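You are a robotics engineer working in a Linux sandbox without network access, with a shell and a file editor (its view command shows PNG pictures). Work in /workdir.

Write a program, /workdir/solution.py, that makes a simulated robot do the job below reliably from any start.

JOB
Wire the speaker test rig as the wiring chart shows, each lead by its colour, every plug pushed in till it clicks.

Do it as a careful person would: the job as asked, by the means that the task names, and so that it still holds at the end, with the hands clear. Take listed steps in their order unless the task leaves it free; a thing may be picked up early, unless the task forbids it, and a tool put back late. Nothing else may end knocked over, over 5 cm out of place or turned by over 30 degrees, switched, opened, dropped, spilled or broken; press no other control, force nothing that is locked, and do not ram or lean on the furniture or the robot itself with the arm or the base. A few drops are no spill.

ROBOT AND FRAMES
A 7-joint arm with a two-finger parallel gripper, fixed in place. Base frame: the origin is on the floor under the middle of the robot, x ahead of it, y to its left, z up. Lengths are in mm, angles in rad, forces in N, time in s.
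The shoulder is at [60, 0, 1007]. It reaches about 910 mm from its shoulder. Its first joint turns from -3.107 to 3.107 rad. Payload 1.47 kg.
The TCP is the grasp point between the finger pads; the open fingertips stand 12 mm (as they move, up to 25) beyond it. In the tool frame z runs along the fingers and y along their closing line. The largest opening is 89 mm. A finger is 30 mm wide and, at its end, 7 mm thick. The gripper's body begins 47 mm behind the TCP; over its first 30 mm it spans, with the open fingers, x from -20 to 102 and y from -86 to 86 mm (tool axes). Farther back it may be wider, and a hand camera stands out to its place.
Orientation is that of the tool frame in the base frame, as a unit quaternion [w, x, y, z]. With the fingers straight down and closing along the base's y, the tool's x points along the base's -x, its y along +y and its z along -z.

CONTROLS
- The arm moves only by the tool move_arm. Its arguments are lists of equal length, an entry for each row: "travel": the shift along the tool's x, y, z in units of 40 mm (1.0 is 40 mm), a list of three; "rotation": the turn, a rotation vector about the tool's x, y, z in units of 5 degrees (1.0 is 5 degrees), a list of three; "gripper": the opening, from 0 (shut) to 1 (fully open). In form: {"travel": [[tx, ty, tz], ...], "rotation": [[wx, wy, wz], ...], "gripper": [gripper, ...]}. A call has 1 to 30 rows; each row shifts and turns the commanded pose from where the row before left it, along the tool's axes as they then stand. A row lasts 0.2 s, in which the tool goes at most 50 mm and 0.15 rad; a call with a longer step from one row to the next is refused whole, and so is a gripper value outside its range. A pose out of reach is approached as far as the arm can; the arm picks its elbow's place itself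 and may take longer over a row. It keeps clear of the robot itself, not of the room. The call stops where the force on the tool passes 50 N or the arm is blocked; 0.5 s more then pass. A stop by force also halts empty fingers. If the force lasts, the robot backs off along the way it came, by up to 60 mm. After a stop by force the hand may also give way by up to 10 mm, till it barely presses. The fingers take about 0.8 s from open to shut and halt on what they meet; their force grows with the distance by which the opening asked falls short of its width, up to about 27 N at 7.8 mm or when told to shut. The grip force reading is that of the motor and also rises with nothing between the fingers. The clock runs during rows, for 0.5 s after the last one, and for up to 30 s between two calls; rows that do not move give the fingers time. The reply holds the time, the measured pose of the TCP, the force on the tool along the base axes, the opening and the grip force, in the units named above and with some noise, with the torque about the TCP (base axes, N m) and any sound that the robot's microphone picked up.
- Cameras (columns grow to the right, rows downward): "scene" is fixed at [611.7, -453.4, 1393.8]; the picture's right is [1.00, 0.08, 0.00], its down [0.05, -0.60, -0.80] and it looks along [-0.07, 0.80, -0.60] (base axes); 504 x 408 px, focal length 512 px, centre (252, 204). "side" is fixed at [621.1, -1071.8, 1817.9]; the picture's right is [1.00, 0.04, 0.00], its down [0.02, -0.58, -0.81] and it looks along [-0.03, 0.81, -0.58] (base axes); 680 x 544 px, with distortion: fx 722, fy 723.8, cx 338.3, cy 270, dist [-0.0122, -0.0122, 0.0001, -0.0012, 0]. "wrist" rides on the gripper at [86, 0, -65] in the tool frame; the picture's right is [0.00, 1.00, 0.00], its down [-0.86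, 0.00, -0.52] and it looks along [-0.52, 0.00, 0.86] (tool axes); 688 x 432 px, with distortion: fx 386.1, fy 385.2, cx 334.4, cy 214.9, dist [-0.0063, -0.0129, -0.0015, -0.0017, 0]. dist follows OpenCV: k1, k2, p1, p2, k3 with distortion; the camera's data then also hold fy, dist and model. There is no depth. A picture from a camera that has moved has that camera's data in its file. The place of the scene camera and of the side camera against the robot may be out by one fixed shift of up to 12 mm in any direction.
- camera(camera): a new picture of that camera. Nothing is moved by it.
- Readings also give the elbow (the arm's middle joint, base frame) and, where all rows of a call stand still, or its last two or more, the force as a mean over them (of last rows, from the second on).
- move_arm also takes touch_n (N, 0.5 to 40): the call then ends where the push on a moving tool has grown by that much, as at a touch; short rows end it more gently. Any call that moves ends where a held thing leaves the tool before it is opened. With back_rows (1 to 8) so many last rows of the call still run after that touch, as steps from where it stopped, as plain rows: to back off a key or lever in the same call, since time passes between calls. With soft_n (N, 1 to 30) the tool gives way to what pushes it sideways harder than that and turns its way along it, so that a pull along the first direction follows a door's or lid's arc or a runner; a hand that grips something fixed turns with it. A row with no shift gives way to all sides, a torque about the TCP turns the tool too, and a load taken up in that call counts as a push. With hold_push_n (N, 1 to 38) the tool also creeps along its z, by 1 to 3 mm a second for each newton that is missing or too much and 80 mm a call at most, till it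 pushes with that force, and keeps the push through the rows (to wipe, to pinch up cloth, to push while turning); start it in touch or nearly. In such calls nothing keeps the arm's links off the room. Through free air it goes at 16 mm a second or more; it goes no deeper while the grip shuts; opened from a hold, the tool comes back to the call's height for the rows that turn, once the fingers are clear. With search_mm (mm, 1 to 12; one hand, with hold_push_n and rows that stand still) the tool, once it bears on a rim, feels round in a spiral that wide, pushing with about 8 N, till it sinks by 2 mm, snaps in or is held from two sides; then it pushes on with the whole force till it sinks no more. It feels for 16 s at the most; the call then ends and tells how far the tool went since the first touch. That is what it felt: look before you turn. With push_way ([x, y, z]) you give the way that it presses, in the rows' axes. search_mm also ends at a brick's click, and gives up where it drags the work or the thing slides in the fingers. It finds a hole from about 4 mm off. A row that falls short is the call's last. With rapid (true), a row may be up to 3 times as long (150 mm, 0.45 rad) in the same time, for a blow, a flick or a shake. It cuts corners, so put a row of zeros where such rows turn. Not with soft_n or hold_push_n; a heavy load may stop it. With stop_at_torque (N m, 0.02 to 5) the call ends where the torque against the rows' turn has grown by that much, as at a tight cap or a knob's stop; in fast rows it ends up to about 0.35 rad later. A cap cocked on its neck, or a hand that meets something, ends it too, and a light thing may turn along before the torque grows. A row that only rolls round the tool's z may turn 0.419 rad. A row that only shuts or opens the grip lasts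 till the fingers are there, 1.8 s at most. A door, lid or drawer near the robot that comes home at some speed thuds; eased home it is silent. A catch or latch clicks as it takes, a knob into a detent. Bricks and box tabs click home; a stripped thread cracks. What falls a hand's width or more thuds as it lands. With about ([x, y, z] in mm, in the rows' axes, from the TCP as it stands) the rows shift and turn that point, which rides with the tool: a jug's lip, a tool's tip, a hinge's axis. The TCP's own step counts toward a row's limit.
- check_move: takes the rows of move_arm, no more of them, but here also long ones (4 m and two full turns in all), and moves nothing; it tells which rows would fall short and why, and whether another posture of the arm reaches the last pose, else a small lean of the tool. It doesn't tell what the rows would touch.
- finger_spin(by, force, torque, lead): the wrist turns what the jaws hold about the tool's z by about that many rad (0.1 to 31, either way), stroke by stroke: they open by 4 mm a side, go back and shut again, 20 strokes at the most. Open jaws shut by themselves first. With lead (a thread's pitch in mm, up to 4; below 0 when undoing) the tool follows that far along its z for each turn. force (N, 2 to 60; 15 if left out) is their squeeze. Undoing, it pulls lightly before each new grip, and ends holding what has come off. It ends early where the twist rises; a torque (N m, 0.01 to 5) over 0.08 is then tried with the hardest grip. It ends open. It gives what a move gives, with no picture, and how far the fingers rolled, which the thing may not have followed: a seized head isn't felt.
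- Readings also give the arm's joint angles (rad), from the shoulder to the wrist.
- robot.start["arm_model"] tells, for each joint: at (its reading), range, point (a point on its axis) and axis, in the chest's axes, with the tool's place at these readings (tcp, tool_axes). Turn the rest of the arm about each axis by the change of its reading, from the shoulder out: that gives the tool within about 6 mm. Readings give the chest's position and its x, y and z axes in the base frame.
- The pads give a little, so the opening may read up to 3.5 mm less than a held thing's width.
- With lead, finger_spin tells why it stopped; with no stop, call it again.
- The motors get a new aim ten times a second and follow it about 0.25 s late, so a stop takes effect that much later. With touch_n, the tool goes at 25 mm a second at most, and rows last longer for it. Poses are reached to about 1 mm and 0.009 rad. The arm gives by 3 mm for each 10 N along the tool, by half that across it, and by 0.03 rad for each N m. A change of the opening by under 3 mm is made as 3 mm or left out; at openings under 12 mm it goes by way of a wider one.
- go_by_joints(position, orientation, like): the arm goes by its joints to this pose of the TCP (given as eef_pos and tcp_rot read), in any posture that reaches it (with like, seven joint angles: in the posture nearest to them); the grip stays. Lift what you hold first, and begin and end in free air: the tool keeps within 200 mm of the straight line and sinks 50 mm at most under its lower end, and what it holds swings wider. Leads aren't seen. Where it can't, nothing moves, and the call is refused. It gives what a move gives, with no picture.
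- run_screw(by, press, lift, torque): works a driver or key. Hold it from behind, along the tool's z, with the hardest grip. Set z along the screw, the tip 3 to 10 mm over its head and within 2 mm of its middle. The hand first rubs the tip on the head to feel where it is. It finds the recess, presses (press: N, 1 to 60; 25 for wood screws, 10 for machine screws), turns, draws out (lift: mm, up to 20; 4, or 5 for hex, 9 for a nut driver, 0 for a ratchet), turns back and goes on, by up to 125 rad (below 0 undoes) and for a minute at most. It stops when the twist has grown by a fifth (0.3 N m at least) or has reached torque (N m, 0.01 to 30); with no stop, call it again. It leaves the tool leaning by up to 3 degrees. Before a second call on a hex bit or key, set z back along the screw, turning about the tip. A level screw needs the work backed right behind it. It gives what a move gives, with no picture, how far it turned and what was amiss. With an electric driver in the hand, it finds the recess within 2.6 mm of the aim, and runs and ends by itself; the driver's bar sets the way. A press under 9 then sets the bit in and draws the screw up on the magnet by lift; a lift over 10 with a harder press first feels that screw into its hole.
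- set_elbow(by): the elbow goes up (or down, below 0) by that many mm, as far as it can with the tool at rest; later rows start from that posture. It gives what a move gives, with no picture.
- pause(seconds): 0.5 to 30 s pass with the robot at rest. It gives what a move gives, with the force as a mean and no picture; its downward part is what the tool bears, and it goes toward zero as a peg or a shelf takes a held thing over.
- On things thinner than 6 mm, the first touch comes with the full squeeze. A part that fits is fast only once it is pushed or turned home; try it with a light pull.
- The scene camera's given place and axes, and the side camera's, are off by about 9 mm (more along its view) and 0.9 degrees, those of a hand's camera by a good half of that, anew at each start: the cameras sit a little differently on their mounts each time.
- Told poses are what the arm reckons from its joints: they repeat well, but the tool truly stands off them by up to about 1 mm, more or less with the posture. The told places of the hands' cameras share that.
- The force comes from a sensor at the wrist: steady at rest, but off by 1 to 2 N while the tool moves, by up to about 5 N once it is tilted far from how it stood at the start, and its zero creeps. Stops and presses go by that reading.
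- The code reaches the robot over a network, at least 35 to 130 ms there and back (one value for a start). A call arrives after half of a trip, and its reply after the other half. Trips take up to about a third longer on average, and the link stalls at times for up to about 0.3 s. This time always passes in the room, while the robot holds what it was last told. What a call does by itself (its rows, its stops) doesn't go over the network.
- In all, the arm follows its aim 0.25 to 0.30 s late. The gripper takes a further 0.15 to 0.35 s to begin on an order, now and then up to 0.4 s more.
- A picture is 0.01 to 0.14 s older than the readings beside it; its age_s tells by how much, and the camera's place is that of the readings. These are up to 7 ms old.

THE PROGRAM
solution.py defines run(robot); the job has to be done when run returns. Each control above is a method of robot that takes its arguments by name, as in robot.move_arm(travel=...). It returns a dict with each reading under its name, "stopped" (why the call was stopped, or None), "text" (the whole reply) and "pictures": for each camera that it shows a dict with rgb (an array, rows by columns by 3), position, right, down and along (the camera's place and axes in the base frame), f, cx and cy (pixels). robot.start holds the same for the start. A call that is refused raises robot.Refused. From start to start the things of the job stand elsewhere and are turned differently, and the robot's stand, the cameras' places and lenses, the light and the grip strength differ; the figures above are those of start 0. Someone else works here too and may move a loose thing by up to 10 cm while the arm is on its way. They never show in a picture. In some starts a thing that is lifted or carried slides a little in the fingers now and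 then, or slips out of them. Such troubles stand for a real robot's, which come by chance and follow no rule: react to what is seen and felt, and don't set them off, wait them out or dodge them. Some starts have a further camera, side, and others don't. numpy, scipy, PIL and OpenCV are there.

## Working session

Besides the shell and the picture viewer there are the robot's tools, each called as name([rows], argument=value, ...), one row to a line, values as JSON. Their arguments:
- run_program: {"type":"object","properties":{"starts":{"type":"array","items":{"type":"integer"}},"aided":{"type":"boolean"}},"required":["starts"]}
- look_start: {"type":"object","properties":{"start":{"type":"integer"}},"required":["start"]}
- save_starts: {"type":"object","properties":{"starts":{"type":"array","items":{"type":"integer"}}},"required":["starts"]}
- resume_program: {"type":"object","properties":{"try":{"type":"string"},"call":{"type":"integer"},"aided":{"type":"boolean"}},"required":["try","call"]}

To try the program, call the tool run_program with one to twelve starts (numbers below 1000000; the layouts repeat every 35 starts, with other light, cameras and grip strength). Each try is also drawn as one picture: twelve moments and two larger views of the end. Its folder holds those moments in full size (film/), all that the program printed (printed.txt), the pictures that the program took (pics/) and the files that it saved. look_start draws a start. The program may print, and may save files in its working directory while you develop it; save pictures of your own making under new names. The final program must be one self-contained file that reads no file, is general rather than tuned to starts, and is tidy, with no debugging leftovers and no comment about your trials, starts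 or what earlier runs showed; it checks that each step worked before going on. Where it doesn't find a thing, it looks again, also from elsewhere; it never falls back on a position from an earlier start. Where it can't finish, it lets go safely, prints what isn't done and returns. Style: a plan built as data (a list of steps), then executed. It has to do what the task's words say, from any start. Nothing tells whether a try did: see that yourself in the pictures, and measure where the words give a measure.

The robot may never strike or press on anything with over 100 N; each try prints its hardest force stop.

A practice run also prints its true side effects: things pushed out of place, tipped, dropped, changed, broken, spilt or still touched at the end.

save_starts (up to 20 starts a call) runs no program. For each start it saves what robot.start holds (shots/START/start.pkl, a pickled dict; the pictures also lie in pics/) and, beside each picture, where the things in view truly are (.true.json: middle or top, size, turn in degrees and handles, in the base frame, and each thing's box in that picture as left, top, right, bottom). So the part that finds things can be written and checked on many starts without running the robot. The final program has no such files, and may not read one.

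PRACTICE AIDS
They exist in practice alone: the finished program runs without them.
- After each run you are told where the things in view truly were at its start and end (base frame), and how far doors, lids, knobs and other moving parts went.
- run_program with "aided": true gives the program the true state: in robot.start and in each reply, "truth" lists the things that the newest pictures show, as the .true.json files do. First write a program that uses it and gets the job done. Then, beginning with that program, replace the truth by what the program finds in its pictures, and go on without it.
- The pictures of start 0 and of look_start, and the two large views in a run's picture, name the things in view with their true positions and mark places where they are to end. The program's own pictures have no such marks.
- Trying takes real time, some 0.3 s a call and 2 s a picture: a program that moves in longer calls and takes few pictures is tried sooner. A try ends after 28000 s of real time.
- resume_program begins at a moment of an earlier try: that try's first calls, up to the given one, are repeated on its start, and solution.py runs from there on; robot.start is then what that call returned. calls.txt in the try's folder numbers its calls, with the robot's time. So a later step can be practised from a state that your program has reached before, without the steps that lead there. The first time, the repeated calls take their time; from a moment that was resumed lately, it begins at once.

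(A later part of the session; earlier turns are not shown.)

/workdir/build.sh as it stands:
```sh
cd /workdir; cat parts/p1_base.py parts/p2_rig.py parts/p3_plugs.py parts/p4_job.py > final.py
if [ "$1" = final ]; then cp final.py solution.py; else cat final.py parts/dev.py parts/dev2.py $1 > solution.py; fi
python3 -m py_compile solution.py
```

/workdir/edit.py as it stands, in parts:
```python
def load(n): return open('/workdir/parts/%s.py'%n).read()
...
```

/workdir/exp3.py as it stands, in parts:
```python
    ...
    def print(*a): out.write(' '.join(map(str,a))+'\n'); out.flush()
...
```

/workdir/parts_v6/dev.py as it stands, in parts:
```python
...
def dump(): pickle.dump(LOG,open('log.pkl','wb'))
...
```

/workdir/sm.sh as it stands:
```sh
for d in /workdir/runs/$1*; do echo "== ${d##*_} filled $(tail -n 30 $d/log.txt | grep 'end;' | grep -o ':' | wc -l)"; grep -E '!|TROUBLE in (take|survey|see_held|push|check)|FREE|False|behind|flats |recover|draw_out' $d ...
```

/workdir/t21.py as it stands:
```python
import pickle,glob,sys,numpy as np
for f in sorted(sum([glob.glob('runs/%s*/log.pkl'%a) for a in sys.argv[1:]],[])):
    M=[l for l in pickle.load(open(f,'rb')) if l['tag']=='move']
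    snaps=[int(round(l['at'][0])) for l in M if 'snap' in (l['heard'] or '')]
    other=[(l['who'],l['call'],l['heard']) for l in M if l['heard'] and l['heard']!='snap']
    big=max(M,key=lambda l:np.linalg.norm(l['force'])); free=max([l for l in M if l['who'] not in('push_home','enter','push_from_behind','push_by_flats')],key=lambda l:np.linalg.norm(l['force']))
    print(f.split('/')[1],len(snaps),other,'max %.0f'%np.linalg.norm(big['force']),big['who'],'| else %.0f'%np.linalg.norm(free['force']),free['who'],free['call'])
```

run_program(starts=[2148,3163,3152,3156,3160,3171,3175,3180])

```text
start 2148: the program ran to its end; ended at 672 s after 436 calls; force stops 0; side effects: none; picture: runs/032_start2148/film.png
truly, at the start (base frame, mm): white lead middle [551.0, 33.0, 746.0]; white plug middle [608.0, 104.0, 747.0], turned -53.0 degrees; white plug middle [636.0, 76.0, 747.0], turned -49.0 degrees; yellow lead middle [406.0, 170.0, 743.0]; yellow plug middle [420.0, 264.0, 747.0], turned -25.0 degrees; yellow plug middle [469.0, 241.0, 747.0], turned -25.0 degrees; blue lead middle [634.0, -87.0, 743.0]; blue plug middle [656.0, 5.0, 747.0], turned -30.0 degrees; blue plug middle [703.0, -22.0, 747.0], turned -30.0 degrees; red lead middle [488.0, 68.0, 744.0]; red plug middle [523.0, 159.0, 747.0], turned -37.0 degrees; red plug middle [563.0, 122.0, 747.0], turned -36.0 degrees
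truly, at the end (base frame, mm): white lead middle [441.0, 242.0, 757.0]; white plug middle [477.0, 330.0, 774.0], turned -45.0 degrees; white plug middle [526.0, 280.0, 774.0], turned -45.0 degrees; yellow lead middle [515.0, 166.0, 758.0]; yellow plug middle [556.0, 250.0, 774.0], turned -45.0 degrees; yellow plug middle [596.0, 209.0, 774.0], turned -45.0 degrees; blue lead middle [602.0, 82.0, 757.0]; blue plug middle [626.0, 180.0, 774.0], turned -45.0 degrees; blue plug middle [700.0, 107.0, 774.0], turned -45.0 degrees; red lead middle [651.0, 40.0, 760.0]; red plug middle [656.0, 152.0, 774.0], turned -45.0 degrees; red plug middle [764.0, 41.0, 774.0], turned -45.0 degrees
All eight plugs are in as the chart shows.

start 3163: the program ran to its end; ended at 690 s after 425 calls; force stops 0; side effects: none; picture: runs/032_start3163/film.png
truly, at the start (base frame, mm): white lead middle [551.0, 33.0, 746.0]; white plug middle [608.0, 104.0, 747.0], turned -53.0 degrees; white plug middle [636.0, 76.0, 747.0], turned -49.0 degrees; yellow lead middle [406.0, 170.0, 743.0]; yellow plug middle [420.0, 264.0, 747.0], turned -25.0 degrees; yellow plug middle [469.0, 241.0, 747.0], turned -25.0 degrees; blue lead middle [634.0, -87.0, 743.0]; blue plug middle [656.0, 5.0, 747.0], turned -30.0 degrees; blue plug middle [703.0, -22.0, 747.0], turned -30.0 degrees; red lead middle [488.0, 68.0, 744.0]; red plug middle [523.0, 159.0, 747.0], turned -37.0 degrees; red plug middle [563.0, 122.0, 747.0], turned -36.0 degrees
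truly, at the end (base frame, mm): white lead middle [441.0, 243.0, 757.0]; white plug middle [477.0, 330.0, 774.0], turned -44.0 degrees; white plug middle [527.0, 280.0, 774.0], turned -45.0 degrees; yellow lead middle [516.0, 166.0, 757.0]; yellow plug middle [557.0, 250.0, 774.0], turned -45.0 degrees; yellow plug middle [597.0, 210.0, 774.0], turned -45.0 degrees; blue lead middle [602.0, 83.0, 757.0]; blue plug middle [626.0, 181.0, 774.0], turned -45.0 degrees; blue plug middle [700.0, 107.0, 774.0], turned -45.0 degrees; red lead middle [652.0, 41.0, 760.0]; red plug middle [656.0, 152.0, 774.0], turned -45.0 degrees; red plug middle [765.0, 42.0, 774.0], turned -45.0 degrees
All eight plugs are in as the chart shows.

start 3152: the program ran to its end; ended at 629 s after 407 calls; force stops 0; side effects: none; picture: runs/032_start3152/film.png
truly, at the start (base frame, mm): white lead middle [589.0, 76.0, 743.0]; white plug middle [623.0, 165.0, 747.0], turned -37.0 degrees; white plug middle [666.0, 132.0, 747.0], turned -37.0 degrees; yellow lead middle [408.0, 219.0, 743.0]; yellow plug middle [441.0, 309.0, 747.0], turned -37.0 degrees; yellow plug middle [484.0, 276.0, 747.0], turned -37.0 degrees; blue lead middle [632.0, -5.0, 743.0]; blue plug middle [671.0, 81.0, 747.0], turned -40.0 degrees; blue plug middle [712.0, 46.0, 747.0], turned -40.0 degrees; red lead middle [502.0, 193.0, 743.0]; red plug middle [565.0, 265.0, 747.0], turned -58.0 degrees; red plug middle [594.0, 219.0, 747.0], turned -58.0 degrees
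truly, at the end (base frame, mm): white lead middle [441.0, 313.0, 757.0]; white plug middle [476.0, 401.0, 774.0], turned -45.0 degrees; white plug middle [527.0, 350.0, 774.0], turned -45.0 degrees; yellow lead middle [515.0, 238.0, 758.0]; yellow plug middle [557.0, 321.0, 774.0], turned -45.0 degrees; yellow plug middle [597.0, 280.0, 774.0], turned -45.0 degrees; blue lead middle [602.0, 153.0, 756.0]; blue plug middle [626.0, 251.0, 774.0], turned -45.0 degrees; blue plug middle [700.0, 178.0, 774.0], turned -45.0 degrees; red lead middle [651.0, 110.0, 761.0]; red plug middle [655.0, 222.0, 774.0], turned -45.0 degrees; red plug middle [765.0, 113.0, 774.0], turned -45.0 degrees
All eight plugs are in as the chart shows.

start 3156: the program ran to its end; ended at 610 s after 405 calls; force stops 0; side effects: none; picture: runs/032_start3156/film.png
truly, at the start (base frame, mm): white lead middle [563.0, 38.0, 743.0]; white plug middle [620.0, 114.0, 747.0], turned -53.0 degrees; white plug middle [652.0, 71.0, 747.0], turned -53.0 degrees; yellow lead middle [488.0, 167.0, 743.0]; yellow plug middle [499.0, 262.0, 747.0], turned -23.0 degrees; yellow plug middle [548.0, 240.0, 747.0], turned -23.0 degrees; blue lead middle [619.0, -29.0, 743.0]; blue plug middle [704.0, 13.0, 747.0], turned -80.0 degrees; blue plug middle [714.0, -40.0, 747.0], turned -80.0 degrees; red lead middle [536.0, 125.0, 745.0]; red plug middle [581.0, 206.0, 747.0], turned -45.0 degrees; red plug middle [622.0, 170.0, 747.0], turned -47.0 degrees; duster middle [477.0, 561.0, 759.0], its own corners [[571.0, 599.0, 741.0], [511.0, 499.0, 741.0], [402.0, 573.0, 748.0], [482.0, 636.0, 751.0]], 18% lying open
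truly, at the end (base frame, mm): white lead middle [477.0, 277.0, 757.0]; white plug middle [512.0, 365.0, 774.0], turned -45.0 degrees; white plug middle [562.0, 316.0, 774.0], turned -45.0 degrees; yellow lead middle [551.0, 203.0, 757.0]; yellow plug middle [592.0, 286.0, 774.0], turned -45.0 degrees; yellow plug middle [633.0, 245.0, 774.0], turned -45.0 degrees; blue lead middle [637.0, 118.0, 757.0]; blue plug middle [661.0, 215.0, 774.0], turned -45.0 degrees; blue plug middle [735.0, 142.0, 774.0], turned -45.0 degrees; red lead middle [686.0, 75.0, 761.0]; red plug middle [691.0, 187.0, 774.0], turned -45.0 degrees; red plug middle [800.0, 76.0, 774.0], turned -45.0 degrees; wiring chart middle [854.0, 387.0, 873.0], turned -33.0 degrees
All eight plugs are in as the chart shows.

start 3160: the program ran to its end; ended at 768 s after 473 calls; force stops 0; side effects: none; picture: runs/032_start3160/film.png
truly, at the start (base frame, mm): white lead middle [415.0, 95.0, 743.0]; white plug middle [480.0, 164.0, 747.0], turned -60.0 degrees; white plug middle [507.0, 117.0, 747.0], turned -60.0 degrees; yellow lead middle [260.0, 206.0, 743.0]; yellow plug middle [275.0, 301.0, 747.0], turned -24.0 degrees; yellow plug middle [322.0, 277.0, 747.0], turned -26.0 degrees; blue lead middle [556.0, 2.0, 743.0]; blue plug middle [562.0, 97.0, 747.0], turned -20.0 degrees; blue plug middle [612.0, 78.0, 747.0], turned -20.0 degrees; red lead middle [326.0, 154.0, 743.0]; red plug middle [391.0, 224.0, 747.0], turned -57.0 degrees; red plug middle [401.0, 196.0, 747.0], turned -42.0 degrees; wiring chart middle [678.0, 522.0, 873.0], turned -26.0 degrees; duster middle [300.0, 596.0, 759.0], its own corners [[394.0, 634.0, 741.0], [334.0, 534.0, 741.0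], [225.0, 609.0, 748.0], [305.0, 672.0, 751.0]], 18% lying open
truly, at the end (base frame, mm): white lead middle [299.0, 313.0, 757.0]; white plug middle [335.0, 401.0, 774.0], turned -45.0 degrees; white plug middle [385.0, 351.0, 774.0], turned -45.0 degrees; yellow lead middle [373.0, 238.0, 759.0]; yellow plug middle [415.0, 321.0, 774.0], turned -45.0 degrees; yellow plug middle [456.0, 280.0, 774.0], turned -45.0 degrees; blue lead middle [460.0, 156.0, 756.0]; blue plug middle [485.0, 252.0, 774.0], turned -45.0 degrees; blue plug middle [559.0, 178.0, 774.0], turned -45.0 degrees; red lead middle [510.0, 111.0, 761.0]; red plug middle [514.0, 223.0, 774.0], turned -45.0 degrees; red plug middle [624.0, 113.0, 774.0], turned -45.0 degrees
All eight plugs are in as the chart shows.

start 3171: the program ran to its end; ended at 680 s after 423 calls; force stops 1, the hardest at 50 N; side effects: none; picture: runs/032_start3171/film.png
truly, at the start (base frame, mm): white lead middle [628.0, -48.0, 743.0]; white plug middle [640.0, 47.0, 747.0], turned -24.0 degrees; white plug middle [688.0, 24.0, 747.0], turned -22.0 degrees; yellow lead middle [422.0, 176.0, 743.0]; yellow plug middle [468.0, 259.0, 747.0], turned -45.0 degrees; yellow plug middle [506.0, 221.0, 747.0], turned -45.0 degrees; blue lead middle [670.0, -97.0, 745.0]; blue plug middle [733.0, -27.0, 747.0], turned -58.0 degrees; blue plug middle [762.0, -73.0, 747.0], turned -58.0 degrees; red lead middle [500.0, 47.0, 743.0]; red plug middle [540.0, 134.0, 747.0], turned -41.0 degrees; red plug middle [580.0, 98.0, 747.0], turned -41.0 degrees
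truly, at the end (base frame, mm): white lead middle [479.0, 206.0, 757.0]; white plug middle [512.0, 295.0, 774.0], turned -45.0 degrees; white plug middle [562.0, 245.0, 774.0], turned -45.0 degrees; yellow lead middle [551.0, 131.0, 758.0]; yellow plug middle [592.0, 215.0, 774.0], turned -45.0 degrees; yellow plug middle [632.0, 174.0, 774.0], turned -45.0 degrees; blue lead middle [637.0, 48.0, 756.0]; blue plug middle [661.0, 145.0, 774.0], turned -45.0 degrees; blue plug middle [735.0, 71.0, 774.0], turned -45.0 degrees; red lead middle [686.0, 5.0, 760.0]; red plug middle [691.0, 117.0, 774.0], turned -45.0 degrees; red plug middle [800.0, 6.0, 774.0], turned -46.0 degrees; wiring chart middle [812.0, 345.0, 873.0], turned -56.0 degrees
All eight plugs are in as the chart shows.

start 3175: the program ran to its end; ended at 608 s after 403 calls; force stops 0; side effects: none; picture: runs/032_start3175/film.png
truly, at the start (base frame, mm): white lead middle [605.0, 71.0, 743.0]; white plug middle [657.0, 151.0, 747.0], turned -49.0 degrees; white plug middle [692.0, 109.0, 747.0], turned -49.0 degrees; yellow lead middle [445.0, 241.0, 743.0]; yellow plug middle [465.0, 334.0, 747.0], turned -29.0 degrees; yellow plug middle [512.0, 309.0, 747.0], turned -29.0 degrees; blue lead middle [635.0, -69.0, 743.0]; blue plug middle [683.0, 12.0, 747.0], turned -47.0 degrees; blue plug middle [720.0, -27.0, 747.0], turned -47.0 degrees; red lead middle [536.0, 115.0, 743.0]; red plug middle [580.0, 199.0, 747.0], turned -44.0 degrees; red plug middle [619.0, 161.0, 747.0], turned -44.0 degrees
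truly, at the end (base frame, mm): white lead middle [477.0, 278.0, 757.0]; white plug middle [512.0, 366.0, 774.0], turned -45.0 degrees; white plug middle [562.0, 316.0, 774.0], turned -45.0 degrees; yellow lead middle [551.0, 202.0, 758.0]; yellow plug middle [592.0, 286.0, 774.0], turned -45.0 degrees; yellow plug middle [632.0, 245.0, 774.0], turned -45.0 degrees; blue lead middle [636.0, 118.0, 757.0]; blue plug middle [661.0, 216.0, 774.0], turned -45.0 degrees; blue plug middle [735.0, 142.0, 774.0], turned -45.0 degrees; red lead middle [687.0, 74.0, 761.0]; red plug middle [690.0, 186.0, 774.0], turned -45.0 degrees; red plug middle [801.0, 77.0, 774.0], turned -45.0 degrees; wiring chart middle [850.0, 456.0, 873.0], turned -41.0 degrees
All eight plugs are in as the chart shows.

start 3180: the program ran to its end; ended at 609 s after 406 calls; force stops 0; side effects: none; picture: runs/032_start3180/film.png
truly, at the start (base frame, mm): white lead middle [518.0, 88.0, 743.0]; white plug middle [551.0, 177.0, 747.0], turned -37.0 degrees; white plug middle [594.0, 145.0, 747.0], turned -37.0 degrees; yellow lead middle [370.0, 283.0, 743.0]; yellow plug middle [418.0, 365.0, 747.0], turned -47.0 degrees; yellow plug middle [455.0, 326.0, 747.0], turned -47.0 degrees; blue lead middle [572.0, 20.0, 743.0]; blue plug middle [633.0, 93.0, 747.0], turned -56.0 degrees; blue plug middle [663.0, 48.0, 747.0], turned -56.0 degrees; red lead middle [444.0, 213.0, 743.0]; red plug middle [514.0, 278.0, 747.0], turned -63.0 degrees; red plug middle [538.0, 230.0, 747.0], turned -63.0 degrees
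truly, at the end (base frame, mm): white lead middle [407.0, 348.0, 757.0]; white plug middle [441.0, 436.0, 774.0], turned -45.0 degrees; white plug middle [492.0, 386.0, 774.0], turned -45.0 degrees; yellow lead middle [480.0, 273.0, 757.0]; yellow plug middle [522.0, 357.0, 774.0], turned -45.0 degrees; yellow plug middle [561.0, 315.0, 774.0], turned -45.0 degrees; blue lead middle [567.0, 189.0, 756.0]; blue plug middle [590.0, 286.0, 774.0], turned -45.0 degrees; blue plug middle [665.0, 213.0, 774.0], turned -45.0 degrees; red lead middle [616.0, 146.0, 761.0]; red plug middle [620.0, 258.0, 774.0], turned -45.0 degrees; red plug middle [730.0, 148.0, 774.0], turned -45.0 degrees; wiring chart middle [741.0, 504.0, 873.0], turned -50.0 degrees
All eight plugs are in as the chart shows.
```

```bash
cd /workdir; python3 t21.py 032; sh sm.sh 032; cat runs/032*/printed.txt | sort | uniq -c
```

```text
032_start2148 8 [] max 26 push_home | else 2 go 421
032_start3152 8 [] max 26 push_home | else 2 let_go 345
032_start3156 8 [] max 27 push_home | else 3 feel 321
032_start3160 8 [] max 29 push_home | else 2 take 354
032_start3163 8 [] max 24 push_home | else 1 go 142
032_start3171 8 [] max 32 push_home | else 1 feel 76
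032_start3175 8 [] max 29 push_home | else 4 let_go 57
032_start3180 8 [] max 31 push_home | else 2 let_go 56
== start2148 filled 8
  found (42,-68,7 h-9 p0)0.99 n28 FREE2 (82,-67,7 h-5 p0)0.88 n28 | true
  found (-76,-64,7 h-10 p0)1.00 n9 (26,-79,7 h-30 p0)0.98 n17 FREE2 | true
== start3152 filled 8
  found (-52,-35,7 h-12 p0)0.99 n28 (-1,-46,7 h-9 p0)0.99 n28 FREE2 | true
== start3156 filled 8
  found (-50,-64,7 h0 p0)1.00 n28 (6,-61,7 h-3 p0)1.00 n28 FREE2 | true
== start3160 filled 8
  pushed False [ 40.4 -22.4  55.7] gave [ 0.3 -1.5] [7, 14, 21, 23, 24, 19, 18, 19, 17, 13]
push_from_behind call 230 t 380.4
== start3163 filled 8
  found (41,-67,7 h-8 p0)1.00 n28 FREE2 (80,-67,7 h-4 p0)1.00 n28 | true
  found (-77,-66,7 h-2 p0)1.00 n28 (34,-77,7 h-31 p0)1.00 n28 FREE2 | true
== start3171 filled 8
  found (52,-85,7 h21 p0)1.00 n28 (102,-67,7 h23 p0)1.00 n28 FREE2 | true
  pushed False [-212.2  -24.    51.5] gave [-0.4 -2.9] [18, 22, 16, 16, 17, 20, 26, 28, 31, 23]
push_from_behind call 377 t 619.1
   ! push_home call 393 [-211.7  -51.7   50.5] stopped in row 3: the force on the tool passed its limit at   snap
== start3175 filled 8
  found (-46,-70,7 h0 p0)1.00 n28 (9,-69,7 h1 p0)0.99 n28 FREE2 | true
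  pushed False [195.1 -23.5  55.6] gave [-0.6  0. ] [7, 13, 18, 23, 25, 24, 20, 20, 19, 14]
push_from_behind call 207 t 320.6
== start3180 filled 8
   ! enter call 124 [103.9 -48.7  54.3] stopped in row 21: the force on the tool changed by as much   
  found (-48,-61,7 h-19 p0)1.00 n28 (5,-79,7 h-19 p0)0.75 n28 FREE2 | true
  pushed False [-141.5  -24.8   52. ] gave [-0.1 -1.1] [17, 25, 22, 19, 19, 21, 25, 29, 31, 24]
push_from_behind call 337 t 518.7
      8 All eight plugs are in as the chart shows.
```

```bash
cd /workdir; cat runs/032_start3171/log.txt | cut -c1-190
```

```text
  sightings [8, 6, 5, 7, 6, 5, 4, 7, 8, 6] miss 0.21
calibrated [664.5 147.8 739.8] 44.9 [-0.3  0.   0.5  0.7 -2.8 -0. ]
clear_away white 1 -295 call 31 t 39.6
  found (52,-85,7 h21 p0)1.00 n28 (102,-67,7 h23 p0)1.00 n28 FREE2 | true
move_lead -1 -295 call 34 t 43.2
  took at [  62.4 -110.1   28.8] 14.1 28.1 side 1
  found (-357,-68,7 h25 p0)1.00 n28 (-244,-51,7 h-10 p0)1.00 n28 | true
clear_away red -1 -30 call 63 t 98.5
  found (-78,-94,7 h4 p0)1.00 n28 (-24,-91,7 h4 p0)1.00 n28 | true
plug_first blue 4 -1 -30 call 66 t 102.4
  found (173,-71,7 h-13 p0)0.99 n28 (226,-83,7 h-14 p0)1.00 n28 | true
  took at [165.6 -98.5  28.3] 14.1 27.4 side 1
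  landed (70,-98,7 h-41 p0)1.00
  held tip-nom [ 0.7  2.1 -1.1] p-0 sock [ 0.2 -0.   0. ]
  pushed True [ -0.3 -26.4  55. ] gave [ 0.  -0.7] [3, 4, 6, 11, 18, 21, 16, 15, 11]
plug_in blue 6 call 107 t 175.0
  found (95,-78,7 h-39 p0)1.00 n28 (95,-78,7 h-39 p0)1.00 n28 | true
  took at [ 77.2 -98.8  28.9] 14.1 28.0 side 1
  held tip-nom [ 0.3  1.4 -1.5] p0 sock [-0.1 -0.  -0.5]
  pushed True [104.2 -27.5  55.2] gave [0.1 0.3] [2, 5, 6, 10, 15, 20, 16, 16, 14]
plug_first red 5 -1 70 call 141 t 226.7
  found (-78,-95,7 h4 p0)1.00 n28 (-24,-91,7 h4 p0)1.00 n28 | true
  took at [ -77.3 -120.9   29.1] 13.5 27.9 side 1
  landed (172,-96,7 h-42 p0)1.00
  held tip-nom [ 0.7  0.3 -2. ] p0 sock [-0.1 -0.  -0.2]
  pushed True [ 40.9 -24.4  55.5] gave [ 0.3 -0.3] [4, 5, 6, 10, 14, 20, 16, 14, 14, 11]
plug_in red 7 call 183 t 300.1
  found (169,-91,7 h-54 p0)1.00 n28 (169,-91,7 h-54 p0)1.00 n28 | true
  took at [ 146.4 -106.4   28.4] 14.1 27.7 side 1
  held tip-nom [ 0.4  0.6 -1.8] p0 sock [-0.  -0.  -0.5]
  pushed True [195.8 -24.1  54.6] gave [ 0.1 -0.4] [7, 6, 9, 14, 18, 22, 15, 14, 14, 13]
plug_first yellow 3 1 -10 call 217 t 354.0
  found (-216,-57,7 h-1 p0)0.98 n28 (-163,-57,7 h-1 p0)1.00 n28 | true
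  took at [-163.9  -84.4   29.1] 14.1 27.8 side 1
  landed (-117,-83,7 h42 p0)1.00
  held tip-nom [ 0.7  2.3 -2.4] p-0 sock [-0.   0.  -0.1]
  pushed True [-41.3 -23.8  56. ] gave [ 0.4 -0.9] [5, 5, 11, 16, 22, 22, 16, 14, 14, 12]
plug_in yellow 2 call 263 t 434.2
  found (-132,-65,7 h35 p0)1.00 n28 (-132,-65,7 h35 p0)1.00 n28 | true
  took at [-116.7  -87.2   29.1] 14.1 28.2 side 1
  held tip-nom [-0.6  0.9 -1.3] p-0 sock [-0.  0.  0.]
  pushed True [-98.3 -26.9  56.6] gave [ 0.1 -0.7] [2, 4, 5, 9, 10, 9, 9, 8]
plug_first white 1 1 -110 call 292 t 479.8
  found (-358,-68,7 h24 p0)0.93 n28 (-245,-52,7 h-10 p0)1.00 n28 | true
  took at [-250.1  -77.3   28.8] 14.1 27.9 side -1
  landed (-184,-84,7 h-7 p0)0.99
  held tip-nom [ 0.1  1.7 -1.8] p-0 sock [-0.4  0.   0.2]
  pushed True [-141.6  -24.9   56.4] gave [-0.8 -1.2] [0, 4, 4, 7, 11, 10, 10, 10, 8]
plug_in white 0 call 343 t 568.8
  found (-208,-60,7 h10 p0)0.92 n28 (-208,-60,7 h10 p0)0.92 n28 | true
  took at [-203.5  -84.6   29. ] 14.1 28.4 side -1
  held tip-nom [ 0.2  0.1 -6.4] p7 sock [-0.5  0.   0.2]
  pushed False [-212.2  -24.    51.5] gave [-0.4 -2.9] [18, 22, 16, 16, 17, 20, 26, 28, 31, 23]
push_from_behind call 377 t 619.1
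   ! push_home call 393 [-211.7  -51.7   50.5] stopped in row 3: the force on the tool passed its limit at   snap
  pushed True [-211.7  -51.7   50.5] gave [-0.3  0.3] [0, 0, 0, 5, 8, 15, 18, 23, 2, 2]
inspect 0 white -2.2
inspect 1 white -2.2
inspect 2 yellow -2.4
inspect 3 yellow -1.7
inspect 4 blue -1.4
inspect 5 red -2.2
inspect 6 blue -0.3
inspect 7 red -1.1
end; filled {4: 'blue', 6: 'blue', 5: 'red', 7: 'red', 3: 'yellow', 2: 'yellow', 1: 'white', 0: 'white'} calls 424
```

```bash
cd /workdir; cat mv.py; python3 mv.py 032_start3171 360 398; grep -n "^39[0-5]\|^ *39[0-5]" runs/032_start3171/calls.txt | cut -c1-400
```

```text
import pickle,numpy as np,sys,glob
np.set_printoptions(suppress=True,precision=1,linewidth=220)
L=pickle.load(open(glob.glob('/workdir/runs/%s*'%sys.argv[1])[0]+'/log.pkl','rb'))
for l in L:
    if l['tag']=='move' and int(sys.argv[2])<=l['call']<=int(sys.argv[3]) and (len(sys.argv)>4 or l['who']!='go'): print(l['call'],l['who'],l['at'],l['force'],l['opening'],(l['stopped'] or '')[:18],l['heard'] or '')
360 enter [-212.1  -65.    53.5] [-0.1 -0.6 -0.2] 14.1  
361 enter [-212.1  -66.5   53.4] [-0.  -0.6 -0.2] 14.1  
362 enter [-211.6  -65.9   54.5] [-0.1 -0.5 -0.3] 14.1  
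363 enter [-211.8  -46.6   54.4] [-0.3 -0.5 -0.3] 14.1  
364 push_home [-212.2  -44.    53.5] [-0.2 -4.5  0.4] 14.1  
365 push_home [-212.4  -41.6   53.6] [-0.7 -6.9 -0.1] 14.1  
366 push_home [-212.3  -37.5   53.5] [-0.2 -6.5  0.1] 14.1  
367 push_home [-212.2  -35.9   53.1] [  0.2 -12.9   0.4] 14.1  
368 push_home [-212.2  -34.9   52.4] [ -0.2 -18.7   1. ] 14.1  
369 push_home [-212.1  -33.    51.5] [ -0.1 -22.7   1.4] 14.1  
370 push_home [-212.   -27.2   51.3] [  0.3 -16.6  -1.5] 14.1  
371 push_home [-212.3  -25.4   51.3] [ -0.1 -16.7  -0.8] 14.1  
372 push_home [-212.2  -24.2   51.4] [ -0.1 -18.   -0.2] 14.1  
373 push_home [-212.2  -24.2   51.4] [ -0.  -20.3   0.6] 14.1  
374 push_home [-212.2  -24.    51.5] [  0.4 -26.1   1.3] 14.1  
375 push_home [-212.1  -24.    51.6] [ -0.2 -28.3   1.7] 14.1  
376 push_home [-212.1  -24.    51.6] [ -0.  -31.9   3.1] 14.1  
377 push_home [-212.2  -24.    51.5] [  0.3 -23.1  -0.3] 14.1  
378 push_from_behind [-212.1  -24.1   51.6] [-0.2 -0.8 -0.2] 23.7  
379 push_from_behind [-211.8  -54.7   52.8] [-0.2 -0.1  0.1] 23.7  
380 push_from_behind [-212.6  -65.    50.4] [-0.2 -0.3 -0. ] 23.7  
381 push_from_behind [-211.3  -64.8   50.5] [-0.3 -0.1 -0.1] 23.7  
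382 push_from_behind [-211.3  -65.    50.2] [-0.4 -0.4 -0.2] 9.3  
383 push_home [-211.4  -63.3   50.2] [-0.4 -0.4 -0.1] 9.3  
384 push_home [-211.4  -61.2   50.3] [-0.4 -0.4 -0. ] 9.3  
385 push_home [-211.6  -58.4   50.3] [-0.4 -0.4 -0. ] 9.3  
386 push_home [-211.1  -56.1   50. ] [-0.5 -0.3 -0.1] 9.3  
387 push_home [-211.5  -54.7   50.1] [-0.3 -0.8  0. ] 9.3  
388 push_home [-211.5  -54.2   49.6] [-0.8 -4.9  0.8] 9.3  
389 push_home [-211.5  -54.1   49.7] [-0.8 -8.4  1.4] 9.3  
390 push_home [-211.6  -53.7   49.6] [ -0.4 -15.6   4.4] 9.3  
391 push_home [-211.6  -53.6   49.6] [ -0.3 -18.4   4.1] 9.3  
392 push_home [-211.6  -53.5   49.7] [ -0.6 -23.6   5.9] 9.3  
393 push_home [-211.7  -51.7   50.5] [-0.4 -2.8  0.8] 9.3 stopped in row 3:  snap
394 push_home [-211.7  -51.7   50.5] [-0.3 -2.2  0.4] 9.3  
395 let_go [-211.9  -51.    49.8] [-0.3 -0.7  0.2] 24.3  
396 let_go [-212.1  -51.3   79.8] [-0.4 -0.4  0. ] 24.3  
397 rise [-211.8  -51.4  109.5] [-0.4 -0.4 -0.2] 24.3  
390:390 639.7 s move_arm
391:391 641.2 s move_arm
392:392 642.6 s move_arm
393:393 643.8 s move_arm
394:394 645.0 s move_arm
395:395 646.5 s move_arm
```

```bash
cd /workdir; cat > t28.py <<'E'
import pickle,glob,sys,numpy as np,os
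np.set_printoptions(suppress=True,precision=1,linewidth=220)
for f in sorted(glob.glob('runs/02[2-9]*/log.pkl')+glob.glob('runs/03*/log.pkl')):
    m=f.replace('log.pkl','moves.pkl')
    if os.path.exists(m):
        M=pickle.load(open(m,'rb'))
    else:
        M=[l for l in pickle.load(open(f,'rb')) if l['tag']=='move']; pickle.dump(M,open(m,'wb'))
    for i,l in enumerate(M):
        if 'snap' in (l['heard'] or '') and (l['opening']<11 or l['stopped']):
            print(f.split('/')[1],l['call'],'u %.0f'%l['at'][0],'open',l['opening'],'before',[round(-x['force'][1]) for x in M[i-3:i]],'after %.0f'%-l['force'][1],'jump %.1f'%(l['at'][1]-M[i-1]['at'][1]),'STOP' if l['stopped'] else '')
E
python3 t28.py
```

```text
022_start1065 376 u -141 open 9.2 before [10, 17, 23] after 2 jump 1.6 STOP
022_start1068 358 u -141 open 9.9 before [4, 11, 20] after 20 jump 2.5 
022_start1073 220 u 197 open 8.4 before [21, 25, 30] after 31 jump 1.6 
022_start1077 383 u -40 open 9.2 before [3, 6, 11] after 15 jump 2.5 
022_start1078 157 u 104 open 8.4 before [16, 20, 23] after 24 jump 1.7 
023_start1067 144 u 1 open 9.6 before [0, 7, 14] after 16 jump 2.1 
025_start1057 376 u -140 open 9.4 before [11, 17, 21] after 24 jump 0.3 
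025_start1106 283 u -40 open 8.4 before [15, 18, 22] after 23 jump 1.6 
025_start1113 429 u -141 open 9.7 before [12, 17, 21] after 21 jump 1.9 
026_start1085 271 u 196 open 8.1 before [18, 21, 24] after 22 jump 2.4 
026_start1088 240 u 198 open 9.9 before [12, 16, 19] after 20 jump 1.6 
027_start1097 296 u -41 open 9.3 before [12, 17, 20] after 19 jump 2.4 
027_start1101 237 u 42 open 9.2 before [1, 7, 11] after 14 jump 1.4 
031_start2143 368 u -141 open 9.1 before [4, 10, 14] after 14 jump 1.8 
031_start2163 204 u 104 open 9.1 before [19, 23, 26] after 19 jump 5.9 
031_start2166 452 u -212 open 8.5 before [39, 41, 44] after 19 jump 9.1 
032_start3160 245 u 41 open 9.6 before [15, 22, 25] after 25 jump 1.8 
032_start3171 393 u -212 open 9.3 before [16, 18, 24] after 3 jump 1.8 STOP
032_start3180 352 u -141 open 9.4 before [14, 20, 24] after 24 jump 1.6 
```

```bash
cd /workdir; sh build.sh final; cmp final.py solution.py && echo same; wc -l solution.py; awk 'length>120' solution.py; python3 -m pyflakes solution.py 2>&1 | head; grep -n "open(\|pickle\|truth\|#" solution.py
```

```text
same
1158 solution.py
python3.13: No module named pyflakes
21:# The wiring chart.
28:# The rig's build, in its own frame. A box is (left, right, top), a pose (u, v, w, heading, tilt, roll).
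39:# A lead. The parts of its plugs are given as (s, radius) of their rings.
50:# The robot. The hand's and a finger's outlines are in the tool's frame.
61:# The grasp: the hand's tilt, where the TCP is on the plug, and how far the tilted fingers stand out from it.
1135:# LEFT or RIGHT is the plug by which a lead is lifted; the number is the u over which it is lowered.
```

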